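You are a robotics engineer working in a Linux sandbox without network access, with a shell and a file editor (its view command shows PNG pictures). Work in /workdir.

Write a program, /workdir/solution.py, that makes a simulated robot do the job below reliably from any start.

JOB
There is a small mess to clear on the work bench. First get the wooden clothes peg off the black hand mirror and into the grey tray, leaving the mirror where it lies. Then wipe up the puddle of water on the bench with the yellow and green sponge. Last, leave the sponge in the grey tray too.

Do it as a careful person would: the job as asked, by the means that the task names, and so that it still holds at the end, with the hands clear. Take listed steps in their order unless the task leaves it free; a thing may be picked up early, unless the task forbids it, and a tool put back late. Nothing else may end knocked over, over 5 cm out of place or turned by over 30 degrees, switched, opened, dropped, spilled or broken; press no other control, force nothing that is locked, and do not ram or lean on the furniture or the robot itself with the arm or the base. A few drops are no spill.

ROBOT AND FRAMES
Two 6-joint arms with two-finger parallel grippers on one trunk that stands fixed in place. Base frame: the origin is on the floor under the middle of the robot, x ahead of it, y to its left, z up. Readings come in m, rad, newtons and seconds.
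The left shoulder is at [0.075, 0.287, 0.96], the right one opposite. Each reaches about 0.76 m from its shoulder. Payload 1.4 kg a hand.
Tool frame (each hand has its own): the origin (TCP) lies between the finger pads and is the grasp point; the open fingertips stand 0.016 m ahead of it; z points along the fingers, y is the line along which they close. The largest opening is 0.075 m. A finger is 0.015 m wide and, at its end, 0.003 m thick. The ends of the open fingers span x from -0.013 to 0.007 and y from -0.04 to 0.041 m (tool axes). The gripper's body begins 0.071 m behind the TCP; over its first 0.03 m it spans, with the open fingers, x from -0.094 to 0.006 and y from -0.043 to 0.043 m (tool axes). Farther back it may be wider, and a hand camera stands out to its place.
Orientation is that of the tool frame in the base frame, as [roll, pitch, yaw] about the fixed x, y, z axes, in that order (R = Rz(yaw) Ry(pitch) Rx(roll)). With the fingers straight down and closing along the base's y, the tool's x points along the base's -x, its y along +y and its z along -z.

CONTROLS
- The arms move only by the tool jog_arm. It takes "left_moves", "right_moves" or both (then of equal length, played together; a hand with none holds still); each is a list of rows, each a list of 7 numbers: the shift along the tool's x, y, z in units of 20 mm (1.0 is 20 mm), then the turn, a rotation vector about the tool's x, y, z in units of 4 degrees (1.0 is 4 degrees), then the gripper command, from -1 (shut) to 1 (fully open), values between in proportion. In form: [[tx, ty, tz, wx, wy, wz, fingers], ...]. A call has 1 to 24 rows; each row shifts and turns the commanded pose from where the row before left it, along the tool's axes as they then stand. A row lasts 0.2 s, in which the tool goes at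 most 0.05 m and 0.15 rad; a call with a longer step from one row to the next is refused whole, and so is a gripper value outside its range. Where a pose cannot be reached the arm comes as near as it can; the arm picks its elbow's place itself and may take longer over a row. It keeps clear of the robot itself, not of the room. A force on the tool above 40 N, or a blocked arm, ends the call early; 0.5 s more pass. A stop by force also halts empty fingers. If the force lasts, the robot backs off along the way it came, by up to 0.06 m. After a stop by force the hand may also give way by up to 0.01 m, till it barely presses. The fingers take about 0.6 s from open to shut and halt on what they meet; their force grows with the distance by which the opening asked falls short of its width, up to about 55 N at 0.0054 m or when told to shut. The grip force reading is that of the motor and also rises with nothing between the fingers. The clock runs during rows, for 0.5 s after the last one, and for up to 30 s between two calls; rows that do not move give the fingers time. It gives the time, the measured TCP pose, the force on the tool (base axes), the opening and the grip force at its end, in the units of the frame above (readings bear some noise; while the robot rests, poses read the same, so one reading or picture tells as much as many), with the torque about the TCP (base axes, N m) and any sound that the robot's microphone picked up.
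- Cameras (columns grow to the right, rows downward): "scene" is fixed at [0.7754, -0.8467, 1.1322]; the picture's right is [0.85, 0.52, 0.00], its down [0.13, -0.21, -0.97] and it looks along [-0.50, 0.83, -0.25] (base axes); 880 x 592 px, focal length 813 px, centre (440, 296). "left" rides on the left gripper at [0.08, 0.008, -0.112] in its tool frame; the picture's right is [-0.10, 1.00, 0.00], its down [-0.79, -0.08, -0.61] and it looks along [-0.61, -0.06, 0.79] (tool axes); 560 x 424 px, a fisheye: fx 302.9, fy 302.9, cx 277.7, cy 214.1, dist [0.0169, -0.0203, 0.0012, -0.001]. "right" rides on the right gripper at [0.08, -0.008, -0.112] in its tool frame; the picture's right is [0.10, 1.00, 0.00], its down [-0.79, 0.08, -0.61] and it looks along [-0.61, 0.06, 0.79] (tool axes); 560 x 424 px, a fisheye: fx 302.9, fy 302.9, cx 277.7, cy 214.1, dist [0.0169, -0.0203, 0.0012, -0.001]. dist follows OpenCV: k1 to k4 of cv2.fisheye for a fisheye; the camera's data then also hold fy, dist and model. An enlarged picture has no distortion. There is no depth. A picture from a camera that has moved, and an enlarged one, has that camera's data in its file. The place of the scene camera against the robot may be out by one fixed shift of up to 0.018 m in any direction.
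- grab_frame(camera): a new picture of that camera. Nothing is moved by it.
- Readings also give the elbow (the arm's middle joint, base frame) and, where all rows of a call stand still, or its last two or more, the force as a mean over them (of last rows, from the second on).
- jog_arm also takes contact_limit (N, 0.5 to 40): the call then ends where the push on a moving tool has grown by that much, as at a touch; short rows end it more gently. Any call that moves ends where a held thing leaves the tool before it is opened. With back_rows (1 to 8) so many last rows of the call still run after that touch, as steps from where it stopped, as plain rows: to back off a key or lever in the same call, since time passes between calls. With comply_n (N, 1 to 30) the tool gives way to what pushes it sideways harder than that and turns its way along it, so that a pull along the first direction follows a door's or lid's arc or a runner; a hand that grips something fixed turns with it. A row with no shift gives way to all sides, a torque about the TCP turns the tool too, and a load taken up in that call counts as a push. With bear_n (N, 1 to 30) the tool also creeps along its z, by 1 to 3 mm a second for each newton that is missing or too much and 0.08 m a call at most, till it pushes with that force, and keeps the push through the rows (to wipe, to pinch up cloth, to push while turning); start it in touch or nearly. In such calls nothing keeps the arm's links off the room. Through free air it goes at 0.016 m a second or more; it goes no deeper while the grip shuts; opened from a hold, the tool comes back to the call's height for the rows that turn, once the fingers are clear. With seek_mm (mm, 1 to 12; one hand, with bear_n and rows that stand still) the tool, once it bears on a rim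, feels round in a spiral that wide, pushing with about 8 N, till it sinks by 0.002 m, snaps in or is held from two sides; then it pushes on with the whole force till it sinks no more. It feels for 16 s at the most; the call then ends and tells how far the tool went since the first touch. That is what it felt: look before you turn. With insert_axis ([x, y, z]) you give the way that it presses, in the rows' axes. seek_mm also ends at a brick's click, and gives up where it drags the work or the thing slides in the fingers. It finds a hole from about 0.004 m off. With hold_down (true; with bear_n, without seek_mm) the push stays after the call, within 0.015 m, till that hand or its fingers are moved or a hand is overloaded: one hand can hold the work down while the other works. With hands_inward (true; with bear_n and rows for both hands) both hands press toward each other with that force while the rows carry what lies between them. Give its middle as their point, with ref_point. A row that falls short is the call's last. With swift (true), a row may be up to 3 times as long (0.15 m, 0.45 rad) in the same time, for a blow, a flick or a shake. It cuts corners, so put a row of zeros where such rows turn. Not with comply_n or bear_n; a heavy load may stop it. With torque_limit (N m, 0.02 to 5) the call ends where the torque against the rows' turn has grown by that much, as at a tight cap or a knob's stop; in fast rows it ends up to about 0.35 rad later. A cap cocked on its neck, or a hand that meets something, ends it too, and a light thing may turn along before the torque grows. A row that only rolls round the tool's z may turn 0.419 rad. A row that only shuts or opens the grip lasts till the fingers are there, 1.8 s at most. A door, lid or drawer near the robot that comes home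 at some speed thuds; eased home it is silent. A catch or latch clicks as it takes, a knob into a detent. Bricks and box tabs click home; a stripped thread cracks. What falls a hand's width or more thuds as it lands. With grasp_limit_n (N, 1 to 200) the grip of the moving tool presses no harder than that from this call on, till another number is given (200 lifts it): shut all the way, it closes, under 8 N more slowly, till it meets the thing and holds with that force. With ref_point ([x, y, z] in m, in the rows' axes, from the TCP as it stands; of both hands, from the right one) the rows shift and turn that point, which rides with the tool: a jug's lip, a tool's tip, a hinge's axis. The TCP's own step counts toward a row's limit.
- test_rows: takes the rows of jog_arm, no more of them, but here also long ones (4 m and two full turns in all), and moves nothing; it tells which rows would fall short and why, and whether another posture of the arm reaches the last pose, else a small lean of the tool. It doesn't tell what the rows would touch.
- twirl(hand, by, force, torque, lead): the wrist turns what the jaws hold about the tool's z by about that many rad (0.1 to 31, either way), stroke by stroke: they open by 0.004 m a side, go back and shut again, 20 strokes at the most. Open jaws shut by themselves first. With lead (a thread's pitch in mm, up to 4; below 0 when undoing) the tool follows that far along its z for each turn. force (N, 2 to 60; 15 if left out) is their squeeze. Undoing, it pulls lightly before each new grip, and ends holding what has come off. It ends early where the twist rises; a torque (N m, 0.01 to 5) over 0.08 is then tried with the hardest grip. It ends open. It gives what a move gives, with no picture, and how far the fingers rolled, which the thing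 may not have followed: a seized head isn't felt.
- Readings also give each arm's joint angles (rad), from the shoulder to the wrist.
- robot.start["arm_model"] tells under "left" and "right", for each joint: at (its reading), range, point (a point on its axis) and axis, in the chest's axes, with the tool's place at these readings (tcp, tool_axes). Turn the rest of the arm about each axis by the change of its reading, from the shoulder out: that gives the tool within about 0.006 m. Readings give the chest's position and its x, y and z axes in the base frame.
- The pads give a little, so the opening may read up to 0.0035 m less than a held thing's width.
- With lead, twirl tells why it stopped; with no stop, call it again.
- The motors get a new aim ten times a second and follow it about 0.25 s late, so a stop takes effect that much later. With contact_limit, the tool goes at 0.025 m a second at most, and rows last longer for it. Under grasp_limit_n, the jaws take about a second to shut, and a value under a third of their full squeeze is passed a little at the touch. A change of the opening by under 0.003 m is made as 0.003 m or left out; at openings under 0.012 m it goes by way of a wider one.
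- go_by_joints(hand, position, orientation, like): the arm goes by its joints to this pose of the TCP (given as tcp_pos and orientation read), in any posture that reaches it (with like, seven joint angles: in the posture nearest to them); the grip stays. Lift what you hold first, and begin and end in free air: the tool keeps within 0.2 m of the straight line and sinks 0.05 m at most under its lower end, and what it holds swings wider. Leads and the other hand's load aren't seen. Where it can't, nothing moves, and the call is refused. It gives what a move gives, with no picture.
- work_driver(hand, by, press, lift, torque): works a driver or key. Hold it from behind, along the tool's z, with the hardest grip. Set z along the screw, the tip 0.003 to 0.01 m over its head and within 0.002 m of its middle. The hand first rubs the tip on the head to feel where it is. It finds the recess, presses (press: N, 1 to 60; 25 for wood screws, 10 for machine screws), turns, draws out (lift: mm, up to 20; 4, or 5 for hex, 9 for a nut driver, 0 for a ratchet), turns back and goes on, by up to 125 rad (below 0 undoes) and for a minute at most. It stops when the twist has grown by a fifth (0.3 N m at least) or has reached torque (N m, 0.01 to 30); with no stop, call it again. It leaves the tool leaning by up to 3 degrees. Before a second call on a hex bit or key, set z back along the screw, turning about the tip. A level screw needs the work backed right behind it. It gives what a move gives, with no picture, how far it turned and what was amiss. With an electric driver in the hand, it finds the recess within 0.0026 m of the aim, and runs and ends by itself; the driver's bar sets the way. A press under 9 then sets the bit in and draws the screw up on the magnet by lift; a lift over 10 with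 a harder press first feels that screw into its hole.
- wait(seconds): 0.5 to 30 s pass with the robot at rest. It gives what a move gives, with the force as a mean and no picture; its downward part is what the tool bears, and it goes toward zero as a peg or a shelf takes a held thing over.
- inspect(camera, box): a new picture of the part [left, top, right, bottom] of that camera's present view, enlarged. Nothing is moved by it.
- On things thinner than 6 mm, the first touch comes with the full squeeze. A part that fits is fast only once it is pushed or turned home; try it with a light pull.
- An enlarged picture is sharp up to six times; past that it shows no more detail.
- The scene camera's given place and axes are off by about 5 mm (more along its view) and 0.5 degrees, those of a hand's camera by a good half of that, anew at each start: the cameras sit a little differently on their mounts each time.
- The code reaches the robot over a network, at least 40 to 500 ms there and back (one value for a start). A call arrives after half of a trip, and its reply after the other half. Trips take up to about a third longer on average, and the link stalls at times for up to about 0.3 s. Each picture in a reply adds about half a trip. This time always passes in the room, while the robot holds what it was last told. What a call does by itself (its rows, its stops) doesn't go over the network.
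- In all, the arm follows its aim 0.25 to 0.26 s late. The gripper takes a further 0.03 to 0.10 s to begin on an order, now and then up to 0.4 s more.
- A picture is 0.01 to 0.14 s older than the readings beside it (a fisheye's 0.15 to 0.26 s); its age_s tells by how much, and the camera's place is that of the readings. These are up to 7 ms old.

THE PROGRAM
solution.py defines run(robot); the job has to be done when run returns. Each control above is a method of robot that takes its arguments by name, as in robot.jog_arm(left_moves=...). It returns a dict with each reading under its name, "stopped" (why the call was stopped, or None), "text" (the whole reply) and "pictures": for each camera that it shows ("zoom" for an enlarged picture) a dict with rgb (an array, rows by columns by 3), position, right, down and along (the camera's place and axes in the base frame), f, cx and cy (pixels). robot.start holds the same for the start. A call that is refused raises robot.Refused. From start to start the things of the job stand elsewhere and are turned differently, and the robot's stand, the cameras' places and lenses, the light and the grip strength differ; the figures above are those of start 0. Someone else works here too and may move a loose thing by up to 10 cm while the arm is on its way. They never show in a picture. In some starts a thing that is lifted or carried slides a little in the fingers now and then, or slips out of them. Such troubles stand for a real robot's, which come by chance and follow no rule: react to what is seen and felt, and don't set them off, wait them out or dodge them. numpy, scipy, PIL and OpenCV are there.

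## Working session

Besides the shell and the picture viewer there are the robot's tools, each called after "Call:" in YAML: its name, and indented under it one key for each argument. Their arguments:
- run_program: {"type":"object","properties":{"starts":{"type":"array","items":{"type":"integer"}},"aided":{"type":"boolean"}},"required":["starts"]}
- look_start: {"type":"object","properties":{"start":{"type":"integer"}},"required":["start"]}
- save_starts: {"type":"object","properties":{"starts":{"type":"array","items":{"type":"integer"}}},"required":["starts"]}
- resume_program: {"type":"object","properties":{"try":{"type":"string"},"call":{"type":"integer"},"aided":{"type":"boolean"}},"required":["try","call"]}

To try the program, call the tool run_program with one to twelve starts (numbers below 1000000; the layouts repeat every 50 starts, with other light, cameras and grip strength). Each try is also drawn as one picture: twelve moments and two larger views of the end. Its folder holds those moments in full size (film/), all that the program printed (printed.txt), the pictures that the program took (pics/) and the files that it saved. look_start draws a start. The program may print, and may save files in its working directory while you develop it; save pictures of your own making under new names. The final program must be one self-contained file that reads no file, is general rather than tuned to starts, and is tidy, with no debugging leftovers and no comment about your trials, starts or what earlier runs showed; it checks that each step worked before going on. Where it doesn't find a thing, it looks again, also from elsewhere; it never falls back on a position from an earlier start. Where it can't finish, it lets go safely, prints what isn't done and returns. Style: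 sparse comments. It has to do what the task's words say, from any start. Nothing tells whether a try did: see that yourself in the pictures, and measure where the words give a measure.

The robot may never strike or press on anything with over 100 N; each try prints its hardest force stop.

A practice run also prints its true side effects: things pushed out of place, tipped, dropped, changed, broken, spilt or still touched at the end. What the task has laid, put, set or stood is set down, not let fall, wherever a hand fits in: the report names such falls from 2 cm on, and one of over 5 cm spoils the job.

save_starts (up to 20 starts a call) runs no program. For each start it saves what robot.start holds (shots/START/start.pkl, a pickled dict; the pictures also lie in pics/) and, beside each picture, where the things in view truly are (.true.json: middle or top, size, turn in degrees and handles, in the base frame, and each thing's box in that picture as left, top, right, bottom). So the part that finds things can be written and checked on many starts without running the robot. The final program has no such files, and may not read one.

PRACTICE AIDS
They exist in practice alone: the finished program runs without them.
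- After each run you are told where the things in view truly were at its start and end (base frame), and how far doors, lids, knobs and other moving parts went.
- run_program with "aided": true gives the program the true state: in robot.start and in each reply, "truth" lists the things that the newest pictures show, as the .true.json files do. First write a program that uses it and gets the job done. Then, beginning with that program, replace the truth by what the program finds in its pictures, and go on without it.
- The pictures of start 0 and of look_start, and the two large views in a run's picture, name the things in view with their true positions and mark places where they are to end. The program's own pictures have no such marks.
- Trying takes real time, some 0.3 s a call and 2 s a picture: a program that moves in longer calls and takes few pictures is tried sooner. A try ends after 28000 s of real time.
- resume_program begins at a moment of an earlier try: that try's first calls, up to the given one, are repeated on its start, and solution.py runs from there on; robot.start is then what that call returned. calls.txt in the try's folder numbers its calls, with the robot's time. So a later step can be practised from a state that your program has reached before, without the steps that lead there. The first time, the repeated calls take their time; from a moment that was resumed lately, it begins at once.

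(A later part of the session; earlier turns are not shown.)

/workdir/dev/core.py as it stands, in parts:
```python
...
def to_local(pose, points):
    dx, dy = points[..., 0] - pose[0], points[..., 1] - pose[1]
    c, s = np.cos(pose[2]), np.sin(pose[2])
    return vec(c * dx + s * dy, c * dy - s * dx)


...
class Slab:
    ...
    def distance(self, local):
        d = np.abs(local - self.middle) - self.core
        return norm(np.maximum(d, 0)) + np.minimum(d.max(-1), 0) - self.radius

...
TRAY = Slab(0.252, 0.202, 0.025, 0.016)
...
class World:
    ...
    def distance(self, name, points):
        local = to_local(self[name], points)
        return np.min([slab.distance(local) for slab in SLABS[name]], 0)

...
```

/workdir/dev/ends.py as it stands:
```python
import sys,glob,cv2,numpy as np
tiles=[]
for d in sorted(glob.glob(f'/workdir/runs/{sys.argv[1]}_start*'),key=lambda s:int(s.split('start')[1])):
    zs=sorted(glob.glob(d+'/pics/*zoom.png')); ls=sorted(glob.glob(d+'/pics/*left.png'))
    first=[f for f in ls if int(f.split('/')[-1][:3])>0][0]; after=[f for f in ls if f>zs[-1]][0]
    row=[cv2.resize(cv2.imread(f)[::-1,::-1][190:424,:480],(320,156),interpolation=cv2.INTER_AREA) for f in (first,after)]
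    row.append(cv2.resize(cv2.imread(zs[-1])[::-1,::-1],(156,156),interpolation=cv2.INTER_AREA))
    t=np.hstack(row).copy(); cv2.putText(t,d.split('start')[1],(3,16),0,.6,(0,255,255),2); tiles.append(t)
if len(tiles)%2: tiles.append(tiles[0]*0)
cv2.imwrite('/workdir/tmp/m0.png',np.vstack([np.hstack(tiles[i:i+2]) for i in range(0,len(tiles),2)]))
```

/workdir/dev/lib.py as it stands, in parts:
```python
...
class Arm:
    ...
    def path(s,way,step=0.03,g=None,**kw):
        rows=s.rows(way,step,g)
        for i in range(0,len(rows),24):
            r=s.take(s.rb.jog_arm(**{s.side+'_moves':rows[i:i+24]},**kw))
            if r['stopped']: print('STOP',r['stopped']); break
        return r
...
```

View /workdir/tmp/m0.png

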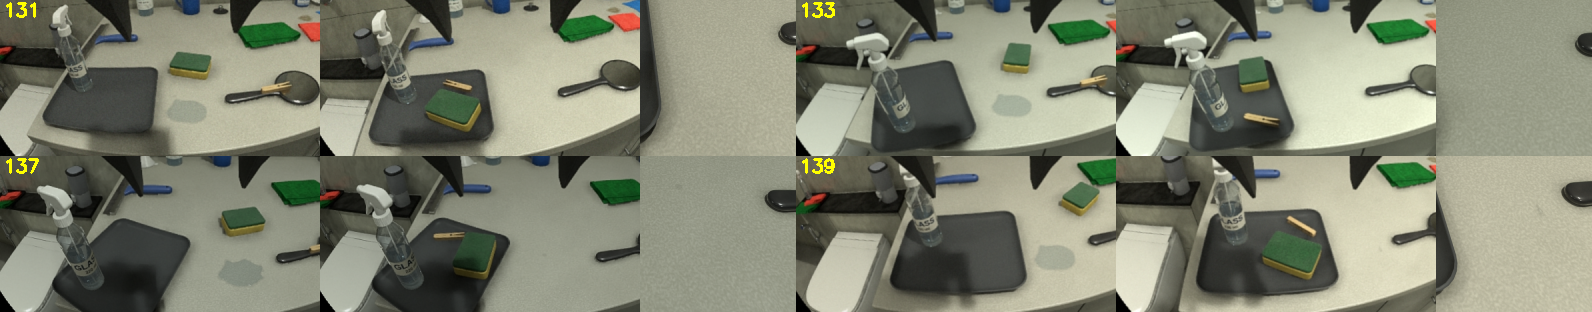

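Call:
run_program:
  starts: [40,41,42,43,44,45,46,47,48,49]

```text
start 40: the program ran to its end; ended at 307 s after 188 calls; force stops 0; side effects: none; picture: runs/030_start40/film.png
truly, at the start (base frame, m): clothes peg middle [0.446, -0.2, 0.817], turned -90.0 degrees; tray middle [0.407, 0.244, 0.808], turned 92.0 degrees; sponge middle [0.566, -0.17, 0.816]; hand mirror middle [0.45, -0.2, 0.806], turned -90.0 degrees; labelled spray trigger middle [0.352, 0.18, 0.978], turned to -0.0 degrees (shut 0.0, open 22.0); labelled spray head middle [0.371, 0.183, 0.91], turned 9.0 degrees; labelled spray bottle middle [0.376, 0.184, 0.886], turned 9.0 degrees; beige jaw middle [0.454, -0.196, 0.817], turned to -0.0 degrees (shut 0.0, open 16.0); top left drawer middle [0.54, 0.135, 0.667], slid to 0.0 (shut 0.0, open 0.4)
truly, at the end (base frame, m): clothes peg middle [0.476, 0.306, 0.809], turned 108.0 degrees; tray middle [0.407, 0.244, 0.808], turned 92.0 degrees; sponge middle [0.41, 0.296, 0.82]; hand mirror middle [0.45, -0.2, 0.806], turned -90.0 degrees; labelled spray head middle [0.371, 0.183, 0.91], turned 9.0 degrees; labelled spray trigger middle [0.352, 0.18, 0.978], turned to -0.0 degrees (shut 0.0, open 22.0); labelled spray bottle middle [0.376, 0.184, 0.886], turned 9.0 degrees; beige jaw middle [0.47, 0.3, 0.809], turned to -0.0 degrees (shut 0.0, open 16.0)
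truly, parts that move: labelled spray trigger turns from 0 (shut) to 22 (open) degrees: -0 at the start, -0 to -0 on the way, -0 at the end; beige jaw turns from 0 (shut) to 16 (open) degrees: -0 at the start, -0 to -0 on the way, -0 at the end; top left drawer slides from 0 (shut) to 400 (open) mm: 0 at the start, 0 to 0 on the way, 0 at the end; left cupboard door turns from 0 (shut) to 95 (open) degrees: 0 at the start, 0 to 0 on the way, 0 at the end; middle left drawer slides from 0 (shut) to 400 (open) mm: 0 at the start, 0 to 0 on the way, 0 at the end
Done: peg and sponge are in the tray, and the bench is dry.

start 41: the program ran to its end; ended at 265 s after 166 calls; force stops 0; side effects: none; picture: runs/030_start41/film.png
truly, at the start (base frame, m): clothes peg middle [0.496, -0.15, 0.817], turned -90.0 degrees; tray middle [0.521, 0.27, 0.808], turned -95.0 degrees; sponge middle [0.626, -0.032, 0.816]; hand mirror middle [0.5, -0.15, 0.806], turned -90.0 degrees; labelled spray head middle [0.565, 0.326, 0.91], turned -178.0 degrees; labelled spray trigger middle [0.584, 0.326, 0.978], turned to -0.0 degrees (shut 0.0, open 22.0); labelled spray bottle middle [0.559, 0.325, 0.886], turned -178.0 degrees; beige jaw middle [0.504, -0.146, 0.817], turned to -0.0 degrees (shut 0.0, open 16.0); top left drawer middle [0.59, 0.185, 0.667], slid to 0.0 (shut 0.0, open 0.4)
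truly, at the end (base frame, m): clothes peg middle [0.558, 0.191, 0.809], turned 55.0 degrees; tray middle [0.521, 0.27, 0.808], turned -95.0 degrees; sponge middle [0.49, 0.221, 0.82]; hand mirror middle [0.5, -0.15, 0.806], turned -90.0 degrees; labelled spray head middle [0.565, 0.326, 0.91], turned -178.0 degrees; labelled spray trigger middle [0.584, 0.326, 0.978], turned to -0.0 degrees (shut 0.0, open 22.0); labelled spray bottle middle [0.559, 0.325, 0.886], turned -178.0 degrees; beige jaw middle [0.55, 0.192, 0.809], turned to -0.0 degrees (shut 0.0, open 16.0)
truly, parts that move: labelled spray trigger turns from 0 (shut) to 22 (open) degrees: -0 at the start, -0 to -0 on the way, -0 at the end; beige jaw turns from 0 (shut) to 16 (open) degrees: -0 at the start, -0 to -0 on the way, -0 at the end; top left drawer slides from 0 (shut) to 400 (open) mm: 0 at the start, 0 to 0 on the way, 0 at the end; left cupboard door turns from 0 (shut) to 95 (open) degrees: 0 at the start, 0 to 0 on the way, 0 at the end; middle left drawer slides from 0 (shut) to 400 (open) mm: 0 at the start, 0 to 0 on the way, 0 at the end
Done: peg and sponge are in the tray, and the bench is dry.

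start 42: the program ran to its end; ended at 192 s after 131 calls; force stops 0; side effects: none; picture: runs/030_start42/film.png
truly, at the start (base frame, m): clothes peg middle [0.446, -0.2, 0.817], turned -90.0 degrees; tray middle [0.439, 0.216, 0.808], turned 21.0 degrees; sponge middle [0.572, -0.003, 0.816]; hand mirror middle [0.45, -0.2, 0.806], turned -90.0 degrees; labelled spray head middle [0.37, 0.232, 0.91], turned -62.0 degrees; labelled spray trigger middle [0.361, 0.248, 0.978], turned to -0.0 degrees (shut 0.0, open 22.0); labelled spray bottle middle [0.373, 0.226, 0.886], turned -62.0 degrees; beige jaw middle [0.454, -0.196, 0.817], turned to -0.0 degrees (shut 0.0, open 16.0); top left drawer middle [0.54, 0.135, 0.667], slid to 0.0 (shut 0.0, open 0.4)
truly, at the end (base frame, m): clothes peg middle [0.386, 0.142, 0.809], turned -101.0 degrees; tray middle [0.439, 0.216, 0.808], turned 21.0 degrees; sponge middle [0.517, 0.187, 0.82]; hand mirror middle [0.449, -0.2, 0.806], turned -90.0 degrees; labelled spray trigger middle [0.361, 0.248, 0.978], turned to -0.0 degrees (shut 0.0, open 22.0); labelled spray head middle [0.37, 0.232, 0.91], turned -62.0 degrees; labelled spray bottle middle [0.373, 0.226, 0.886], turned -62.0 degrees; beige jaw middle [0.394, 0.144, 0.809], turned to -0.0 degrees (shut 0.0, open 16.0)
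truly, parts that move: labelled spray trigger turns from 0 (shut) to 22 (open) degrees: -0 at the start, -0 to -0 on the way, -0 at the end; beige jaw turns from 0 (shut) to 16 (open) degrees: -0 at the start, -0 to -0 on the way, -0 at the end; top left drawer slides from 0 (shut) to 400 (open) mm: 0 at the start, 0 to 0 on the way, 0 at the end; left cupboard door turns from 0 (shut) to 95 (open) degrees: 0 at the start, 0 to 0 on the way, 0 at the end; middle left drawer slides from 0 (shut) to 400 (open) mm: 0 at the start, 0 to 0 on the way, 0 at the end
Done: peg and sponge are in the tray, and the bench is dry.

start 43: the program ran to its end; ended at 262 s after 165 calls; force stops 0; side effects: none; picture: runs/030_start43/film.png
truly, at the start (base frame, m): clothes peg middle [0.496, -0.15, 0.817], turned -90.0 degrees; tray middle [0.508, 0.291, 0.808], turned 74.0 degrees; sponge middle [0.6, 0.043, 0.816]; hand mirror middle [0.5, -0.15, 0.806], turned -90.0 degrees; labelled spray trigger middle [0.435, 0.248, 0.978], turned to -0.0 degrees (shut 0.0, open 22.0); labelled spray head middle [0.454, 0.245, 0.91], turned -9.0 degrees; labelled spray bottle middle [0.46, 0.244, 0.886], turned -9.0 degrees; beige jaw middle [0.504, -0.146, 0.817], turned to -0.0 degrees (shut 0.0, open 16.0)
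truly, at the end (base frame, m): clothes peg middle [0.567, 0.324, 0.809], turned -77.0 degrees; tray middle [0.508, 0.291, 0.808], turned 74.0 degrees; sponge middle [0.497, 0.351, 0.82]; hand mirror middle [0.499, -0.15, 0.806], turned -90.0 degrees; labelled spray trigger middle [0.435, 0.248, 0.978], turned to -0.0 degrees (shut 0.0, open 22.0); labelled spray head middle [0.454, 0.245, 0.91], turned -9.0 degrees; labelled spray bottle middle [0.46, 0.244, 0.886], turned -9.0 degrees; beige jaw middle [0.573, 0.329, 0.809], turned to -0.0 degrees (shut 0.0, open 16.0)
truly, parts that move: labelled spray trigger turns from 0 (shut) to 22 (open) degrees: -0 at the start, -0 to -0 on the way, -0 at the end; beige jaw turns from 0 (shut) to 16 (open) degrees: -0 at the start, -0 to -0 on the way, -0 at the end; top left drawer slides from 0 (shut) to 400 (open) mm: 0 at the start, 0 to 0 on the way, 0 at the end; left cupboard door turns from 0 (shut) to 95 (open) degrees: 0 at the start, 0 to 0 on the way, 0 at the end; middle left drawer slides from 0 (shut) to 400 (open) mm: 0 at the start, 0 to 0 on the way, 0 at the end
Done: peg and sponge are in the tray, and the bench is dry.

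start 44: the program ran to its end; ended at 251 s after 173 calls; force stops 0; side effects: none; picture: runs/030_start44/film.png
truly, at the start (base frame, m): clothes peg middle [0.446, -0.2, 0.817], turned -90.0 degrees; tray middle [0.428, 0.178, 0.808], turned -177.0 degrees; sponge middle [0.586, -0.02, 0.816]; hand mirror middle [0.45, -0.2, 0.806], turned -90.0 degrees; labelled spray head middle [0.489, 0.142, 0.91], turned 100.0 degrees; labelled spray trigger middle [0.492, 0.123, 0.978], turned to -0.0 degrees (shut 0.0, open 22.0); labelled spray bottle middle [0.488, 0.148, 0.886], turned 100.0 degrees; beige jaw middle [0.454, -0.196, 0.817], turned to -0.0 degrees (shut 0.0, open 16.0); top left drawer middle [0.54, 0.135, 0.667], slid to 0.0 (shut 0.0, open 0.4)
truly, at the end (base frame, m): clothes peg middle [0.372, 0.183, 0.809], turned 3.0 degrees; tray middle [0.428, 0.178, 0.808], turned -177.0 degrees; sponge middle [0.368, 0.126, 0.82]; hand mirror middle [0.45, -0.2, 0.806], turned -90.0 degrees; labelled spray head middle [0.489, 0.142, 0.91], turned 100.0 degrees; beige jaw middle [0.368, 0.19, 0.809], turned to -0.0 degrees (shut 0.0, open 16.0); labelled spray trigger middle [0.492, 0.123, 0.978], turned to -0.0 degrees (shut 0.0, open 22.0); labelled spray bottle middle [0.488, 0.148, 0.886], turned 100.0 degrees
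truly, parts that move: labelled spray trigger turns from 0 (shut) to 22 (open) degrees: -0 at the start, -0 to -0 on the way, -0 at the end; beige jaw turns from 0 (shut) to 16 (open) degrees: -0 at the start, -0 to -0 on the way, -0 at the end; top left drawer slides from 0 (shut) to 400 (open) mm: 0 at the start, 0 to 0 on the way, 0 at the end; left cupboard door turns from 0 (shut) to 95 (open) degrees: 0 at the start, 0 to 0 on the way, 0 at the end; middle left drawer slides from 0 (shut) to 400 (open) mm: 0 at the start, 0 to 0 on the way, 0 at the end
Done: peg and sponge are in the tray, and the bench is dry.

start 45: the program ran to its end; ended at 281 s after 160 calls; force stops 0; side effects: none; picture: runs/030_start45/film.png
truly, at the start (base frame, m): clothes peg middle [0.496, -0.2, 0.817], turned -90.0 degrees; tray middle [0.502, 0.22, 0.808], turned -90.0 degrees; sponge middle [0.644, -0.073, 0.816]; hand mirror middle [0.5, -0.2, 0.806], turned -90.0 degrees; labelled spray head middle [0.541, 0.279, 0.91], turned -173.0 degrees; labelled spray trigger middle [0.56, 0.282, 0.978], turned to -0.0 degrees (shut 0.0, open 22.0); labelled spray bottle middle [0.535, 0.278, 0.886], turned -173.0 degrees; beige jaw middle [0.504, -0.196, 0.817], turned to -0.0 degrees (shut 0.0, open 16.0); top left drawer middle [0.59, 0.135, 0.667], slid to 0.0 (shut 0.0, open 0.4)
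truly, at the end (base frame, m): clothes peg middle [0.559, 0.146, 0.809], turned 61.0 degrees; tray middle [0.502, 0.22, 0.808], turned -90.0 degrees; sponge middle [0.49, 0.181, 0.82]; hand mirror middle [0.5, -0.201, 0.806], turned -90.0 degrees; labelled spray head middle [0.541, 0.279, 0.91], turned -173.0 degrees; labelled spray trigger middle [0.56, 0.282, 0.978], turned to -0.0 degrees (shut 0.0, open 22.0); labelled spray bottle middle [0.535, 0.278, 0.886], turned -173.0 degrees; beige jaw middle [0.551, 0.146, 0.809], turned to -0.0 degrees (shut 0.0, open 16.0)
truly, parts that move: labelled spray trigger turns from 0 (shut) to 22 (open) degrees: -0 at the start, -0 to -0 on the way, -0 at the end; beige jaw turns from 0 (shut) to 16 (open) degrees: -0 at the start, -0 to -0 on the way, -0 at the end; top left drawer slides from 0 (shut) to 400 (open) mm: 0 at the start, 0 to 0 on the way, 0 at the end; left cupboard door turns from 0 (shut) to 95 (open) degrees: 0 at the start, 0 to 0 on the way, 0 at the end; middle left drawer slides from 0 (shut) to 400 (open) mm: 0 at the start, 0 to 0 on the way, 0 at the end
Done: peg and sponge are in the tray, and the bench is dry.

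start 46: the program ran to its end; ended at 280 s after 164 calls; force stops 0; side effects: none; picture: runs/030_start46/film.png
truly, at the start (base frame, m): clothes peg middle [0.446, -0.2, 0.817], turned -90.0 degrees; tray middle [0.438, 0.263, 0.808], turned -3.0 degrees; sponge middle [0.559, 0.011, 0.816]; hand mirror middle [0.45, -0.2, 0.806], turned -90.0 degrees; labelled spray head middle [0.381, 0.305, 0.91], turned -86.0 degrees; labelled spray trigger middle [0.38, 0.324, 0.978], turned to -0.0 degrees (shut 0.0, open 22.0); labelled spray bottle middle [0.382, 0.299, 0.886], turned -86.0 degrees; beige jaw middle [0.454, -0.196, 0.817], turned to -0.0 degrees (shut 0.0, open 16.0); top left drawer middle [0.54, 0.135, 0.667], slid to 0.0 (shut 0.0, open 0.4)
truly, at the end (base frame, m): clothes peg middle [0.515, 0.298, 0.809], turned -123.0 degrees; tray middle [0.438, 0.263, 0.808], turned -3.0 degrees; sponge middle [0.497, 0.209, 0.82]; hand mirror middle [0.45, -0.2, 0.806], turned -90.0 degrees; labelled spray trigger middle [0.38, 0.324, 0.978], turned to -0.0 degrees (shut 0.0, open 22.0); labelled spray head middle [0.381, 0.305, 0.91], turned -86.0 degrees; labelled spray bottle middle [0.382, 0.299, 0.886], turned -86.0 degrees; beige jaw middle [0.523, 0.297, 0.809], turned to -0.0 degrees (shut 0.0, open 16.0)
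truly, parts that move: labelled spray trigger turns from 0 (shut) to 22 (open) degrees: -0 at the start, -0 to -0 on the way, -0 at the end; beige jaw turns from 0 (shut) to 16 (open) degrees: -0 at the start, -0 to -0 on the way, -0 at the end; top left drawer slides from 0 (shut) to 400 (open) mm: 0 at the start, 0 to 0 on the way, 0 at the end; left cupboard door turns from 0 (shut) to 95 (open) degrees: 0 at the start, 0 to 0 on the way, 0 at the end; middle left drawer slides from 0 (shut) to 400 (open) mm: 0 at the start, 0 to 0 on the way, 0 at the end
Done: peg and sponge are in the tray, and the bench is dry.

start 47: the program ran to its end; ended at 202 s after 126 calls; force stops 0; side effects: none; picture: runs/030_start47/film.png
truly, at the start (base frame, m): clothes peg middle [0.446, -0.2, 0.817], turned -90.0 degrees; tray middle [0.487, 0.213, 0.808], turned -90.0 degrees; sponge middle [0.564, -0.01, 0.816]; hand mirror middle [0.45, -0.2, 0.806], turned -90.0 degrees; labelled spray head middle [0.526, 0.272, 0.91], turned -173.0 degrees; labelled spray trigger middle [0.545, 0.274, 0.978], turned to -0.0 degrees (shut 0.0, open 22.0); labelled spray bottle middle [0.52, 0.271, 0.886], turned -173.0 degrees; beige jaw middle [0.454, -0.196, 0.817], turned to -0.0 degrees (shut 0.0, open 16.0); top left drawer middle [0.54, 0.135, 0.667], slid to 0.0 (shut 0.0, open 0.4)
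truly, at the end (base frame, m): clothes peg middle [0.52, 0.141, 0.809], turned -121.0 degrees; tray middle [0.487, 0.213, 0.808], turned -90.0 degrees; sponge middle [0.461, 0.166, 0.82]; hand mirror middle [0.45, -0.2, 0.806], turned -90.0 degrees; labelled spray head middle [0.526, 0.272, 0.91], turned -173.0 degrees; labelled spray trigger middle [0.545, 0.274, 0.978], turned to -0.0 degrees (shut 0.0, open 22.0); labelled spray bottle middle [0.521, 0.271, 0.886], turned -173.0 degrees; beige jaw middle [0.528, 0.14, 0.809], turned to -0.0 degrees (shut 0.0, open 16.0)
truly, parts that move: labelled spray trigger turns from 0 (shut) to 22 (open) degrees: -0 at the start, -0 to -0 on the way, -0 at the end; beige jaw turns from 0 (shut) to 16 (open) degrees: -0 at the start, -0 to -0 on the way, -0 at the end; top left drawer slides from 0 (shut) to 400 (open) mm: 0 at the start, 0 to 0 on the way, 0 at the end; left cupboard door turns from 0 (shut) to 95 (open) degrees: 0 at the start, 0 to 0 on the way, 0 at the end; middle left drawer slides from 0 (shut) to 400 (open) mm: 0 at the start, 0 to 0 on the way, 0 at the end
Done: peg and sponge are in the tray, and the bench is dry.

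start 48: the program ran to its end; ended at 192 s after 128 calls; force stops 0; side effects: none; picture: runs/030_start48/film.png
truly, at the start (base frame, m): clothes peg middle [0.496, -0.2, 0.817], turned -90.0 degrees; tray middle [0.491, 0.225, 0.808], turned 16.0 degrees; sponge middle [0.629, 0.022, 0.816]; hand mirror middle [0.5, -0.2, 0.806], turned -90.0 degrees; labelled spray head middle [0.424, 0.247, 0.91], turned -67.0 degrees; labelled spray bottle middle [0.426, 0.241, 0.886], turned -67.0 degrees; beige jaw middle [0.504, -0.196, 0.817], turned to -0.0 degrees (shut 0.0, open 16.0); top left drawer middle [0.59, 0.135, 0.667], slid to 0.0 (shut 0.0, open 0.4)
truly, at the end (base frame, m): clothes peg middle [0.431, 0.162, 0.809], turned -105.0 degrees; tray middle [0.491, 0.225, 0.808], turned 16.0 degrees; sponge middle [0.567, 0.191, 0.82]; hand mirror middle [0.5, -0.2, 0.806], turned -90.0 degrees; labelled spray trigger middle [0.416, 0.264, 0.978], turned to -0.0 degrees (shut 0.0, open 22.0); labelled spray head middle [0.424, 0.247, 0.91], turned -67.0 degrees; labelled spray bottle middle [0.426, 0.241, 0.886], turned -67.0 degrees; beige jaw middle [0.439, 0.163, 0.809], turned to -0.0 degrees (shut 0.0, open 16.0)
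truly, parts that move: beige jaw turns from 0 (shut) to 16 (open) degrees: -0 at the start, -0 to -0 on the way, -0 at the end; top left drawer slides from 0 (shut) to 400 (open) mm: 0 at the start, 0 to 0 on the way, 0 at the end; labelled spray trigger turns from 0 (shut) to 22 (open) degrees: -0 at the start, -0 to -0 on the way, -0 at the end; left cupboard door turns from 0 (shut) to 95 (open) degrees: 0 at the start, 0 to 0 on the way, 0 at the end; middle left drawer slides from 0 (shut) to 400 (open) mm: 0 at the start, 0 to 0 on the way, 0 at the end
Done: peg and sponge are in the tray, and the bench is dry.

start 49: the program ran to its end; ended at 233 s after 132 calls; force stops 0; side effects: none; picture: runs/030_start49/film.png
truly, at the start (base frame, m): clothes peg middle [0.446, -0.15, 0.817], turned -90.0 degrees; tray middle [0.406, 0.255, 0.808], turned -88.0 degrees; sponge middle [0.582, 0.03, 0.816]; hand mirror middle [0.45, -0.15, 0.806], turned -90.0 degrees; labelled spray head middle [0.443, 0.316, 0.91], turned -171.0 degrees; labelled spray trigger middle [0.462, 0.319, 0.978], turned to -0.0 degrees (shut 0.0, open 22.0); labelled spray bottle middle [0.437, 0.315, 0.886], turned -171.0 degrees; beige jaw middle [0.454, -0.146, 0.817], turned to -0.0 degrees (shut 0.0, open 16.0); top left drawer middle [0.54, 0.185, 0.667], slid to 0.0 (shut 0.0, open 0.4)
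truly, at the end (base frame, m): clothes peg middle [0.355, 0.218, 0.809], turned -101.0 degrees; tray middle [0.406, 0.255, 0.808], turned -88.0 degrees; sponge middle [0.421, 0.202, 0.82]; hand mirror middle [0.45, -0.15, 0.806], turned -90.0 degrees; labelled spray head middle [0.443, 0.316, 0.91], turned -171.0 degrees; labelled spray trigger middle [0.462, 0.319, 0.978], turned to -0.0 degrees (shut 0.0, open 22.0); labelled spray bottle middle [0.437, 0.315, 0.886], turned -171.0 degrees; beige jaw middle [0.363, 0.22, 0.809], turned to -0.0 degrees (shut 0.0, open 16.0)
truly, parts that move: labelled spray trigger turns from 0 (shut) to 22 (open) degrees: -0 at the start, -0 to -0 on the way, -0 at the end; beige jaw turns from 0 (shut) to 16 (open) degrees: -0 at the start, -0 to -0 on the way, -0 at the end; top left drawer slides from 0 (shut) to 400 (open) mm: 0 at the start, 0 to 0 on the way, 0 at the end; left cupboard door turns from 0 (shut) to 95 (open) degrees: 0 at the start, 0 to 0 on the way, 0 at the end; middle left drawer slides from 0 (shut) to 400 (open) mm: 0 at the start, 0 to 0 on the way, 0 at the end
Done: peg and sponge are in the tray, and the bench is dry.
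```

```bash
cd /workdir; python3 dev/ends.py 030; python3 - <<'E'
import cv2,glob,numpy as np
rows=[]
for s in range(40,50):
    zs=sorted(glob.glob(f'/workdir/runs/030_start{s}/pics/*zoom.png'))
    im=cv2.resize(cv2.imread(zs[-1])[::-1,::-1].astype(np.float32),(300,300),interpolation=cv2.INTER_AREA)
    t=((im-np.median(im,(0,1)))*3+128).clip(0,255).astype(np.uint8).copy(); cv2.putText(t,f'{s} ({len(zs)})',(3,20),0,.7,(0,255,255),2); rows.append(t)
cv2.imwrite('/workdir/tmp/m1.png',np.vstack([np.hstack(rows[:5]),np.hstack(rows[5:])]))
E
cat runs/030_start4*/printed.txt | sort | uniq -c; cmp solution.py tmp/final_v29.py && echo unchanged
```

```text
     10 Done: peg and sponge are in the tray, and the bench is dry.
unchanged
```

View /workdir/tmp/m0.png

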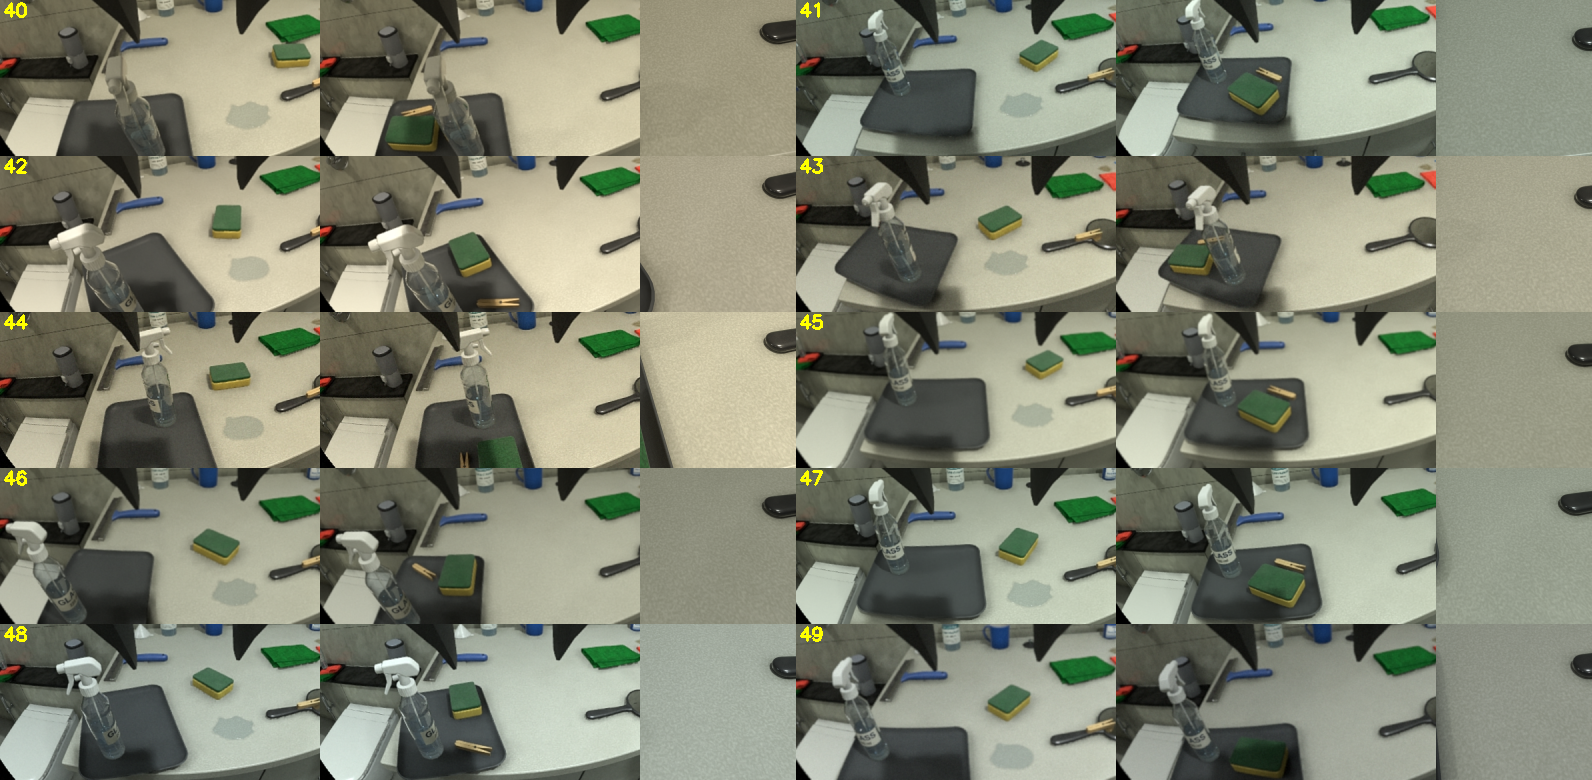

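View /workdir/tmp/m1.png

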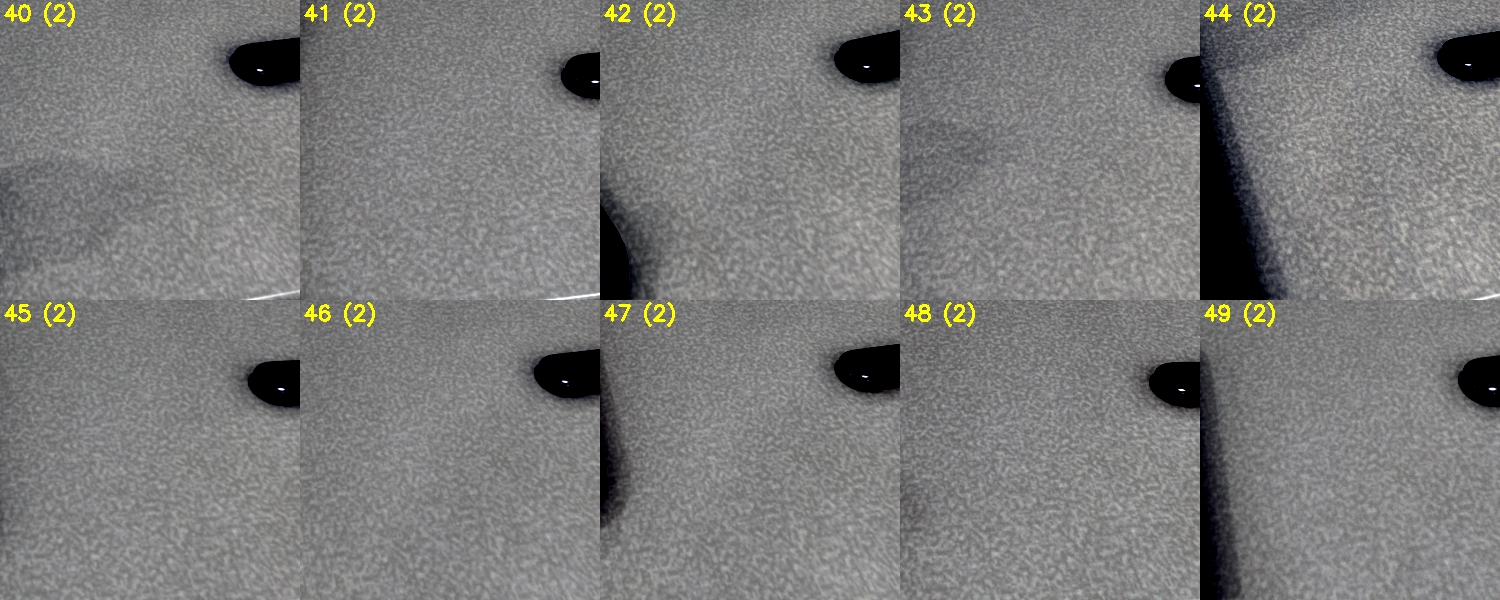

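View /workdir/runs/030_start44/film.png

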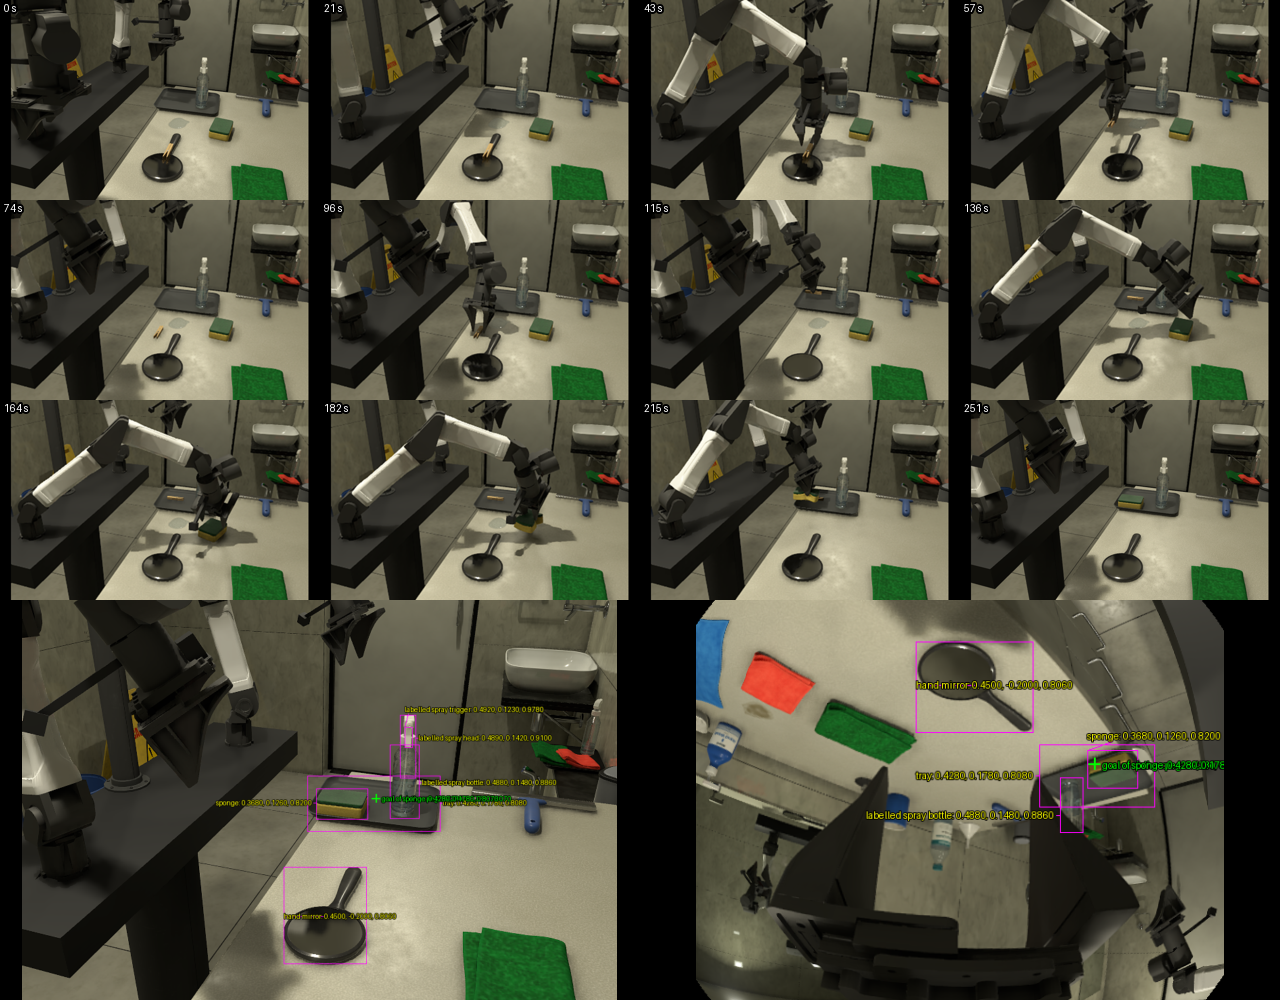

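```bash
cd /workdir; python3 - <<'E'
import cv2,glob,numpy as np,sys
sys.path.insert(0,'dev'); import core
rows=[]
for s,box in ((40,(280,350,165,300)),(43,(265,335,140,275))):
    d=f'runs/030_start{s}'; zs=sorted(glob.glob(d+'/pics/*zoom.png')); ls=sorted(glob.glob(d+'/pics/*left.png'))
    first=[f for f in ls if int(f.split('/')[-1][:3])>0][0]; after=[f for f in ls if f>zs[-1]][0]
    r=[]
    for f in (first,after):
        im=cv2.imread(f)[::-1,::-1][290:424,220:450].astype(np.float32); im=cv2.resize(im,None,fx=3,fy=3,interpolation=cv2.INTER_CUBIC)
        r.append(((im-np.median(im,(0,1)))*3+128).clip(0,255).astype(np.uint8))
    rows.append(np.hstack(r))
cv2.imwrite('tmp/m1.png',np.vstack(rows))
E={40:((.407,.244,92),(.476,.306,108),(.41,.296)),41:((.521,.27,-95),(.558,.191,55),(.49,.221)),42:((.439,.216,21),(.386,.142,-101),(.517,.187)),43:((.508,.291,74),(.567,.324,-77),(.497,.351)),44:((.428,.178,-177),(.372,.183,3),(.368,.126)),45:((.502,.22,-90),(.559,.146,61),(.49,.181)),46:((.438,.263,-3),(.515,.298,-123),(.497,.209)),47:((.487,.213,-90),(.52,.141,-121),(.461,.166)),48:((.491,.225,16),(.431,.162,-105),(.567,.191)),49:((.406,.255,-88),(.355,.218,-101),(.421,.202))}
print(core.TRAY)
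for s,(t,p,sp) in E.items():
    t=np.array([t[0],t[1],np.radians(t[2])])
    print(s,'mm inside rim: peg, sponge middle',[int(-1000*core.TRAY.distance(core.to_local(t,np.array([q[:2]])))[0]) for q in (p,sp)])
E
```

```text
<core.Slab object at 0x7f97ad4d2510>
40 mm inside rim: peg, sponge middle [29, 74]
41 mm inside rim: peg, sponge middle [50, 74]
42 mm inside rim: peg, sponge middle [50, 45]
43 mm inside rim: peg, sponge middle [53, 71]
44 mm inside rim: peg, sponge middle [70, 52]
45 mm inside rim: peg, sponge middle [43, 87]
46 mm inside rim: peg, sponge middle [50, 50]
47 mm inside rim: peg, sponge middle [54, 75]
48 mm inside rim: peg, sponge middle [50, 47]
49 mm inside rim: peg, sponge middle [48, 72]
```

View /workdir/tmp/m1.png

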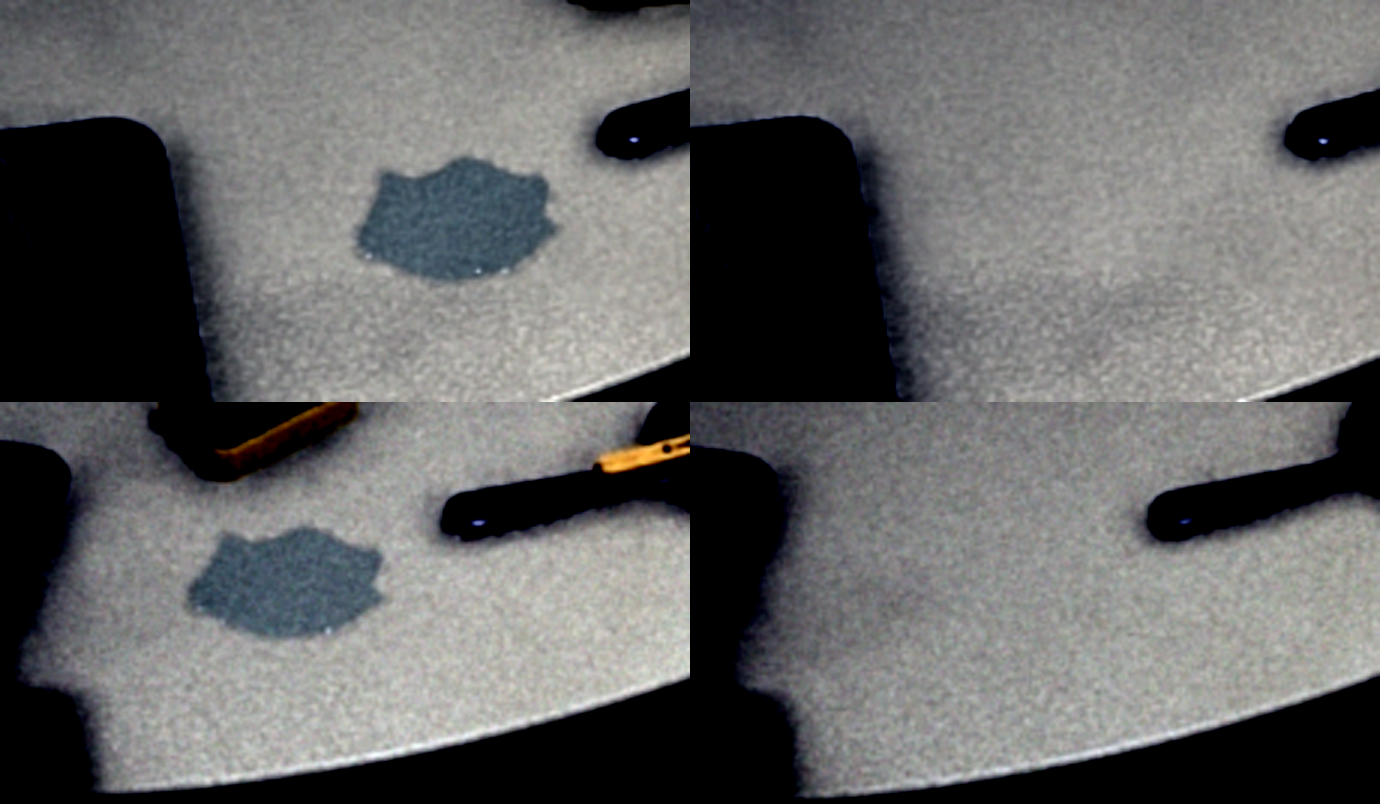

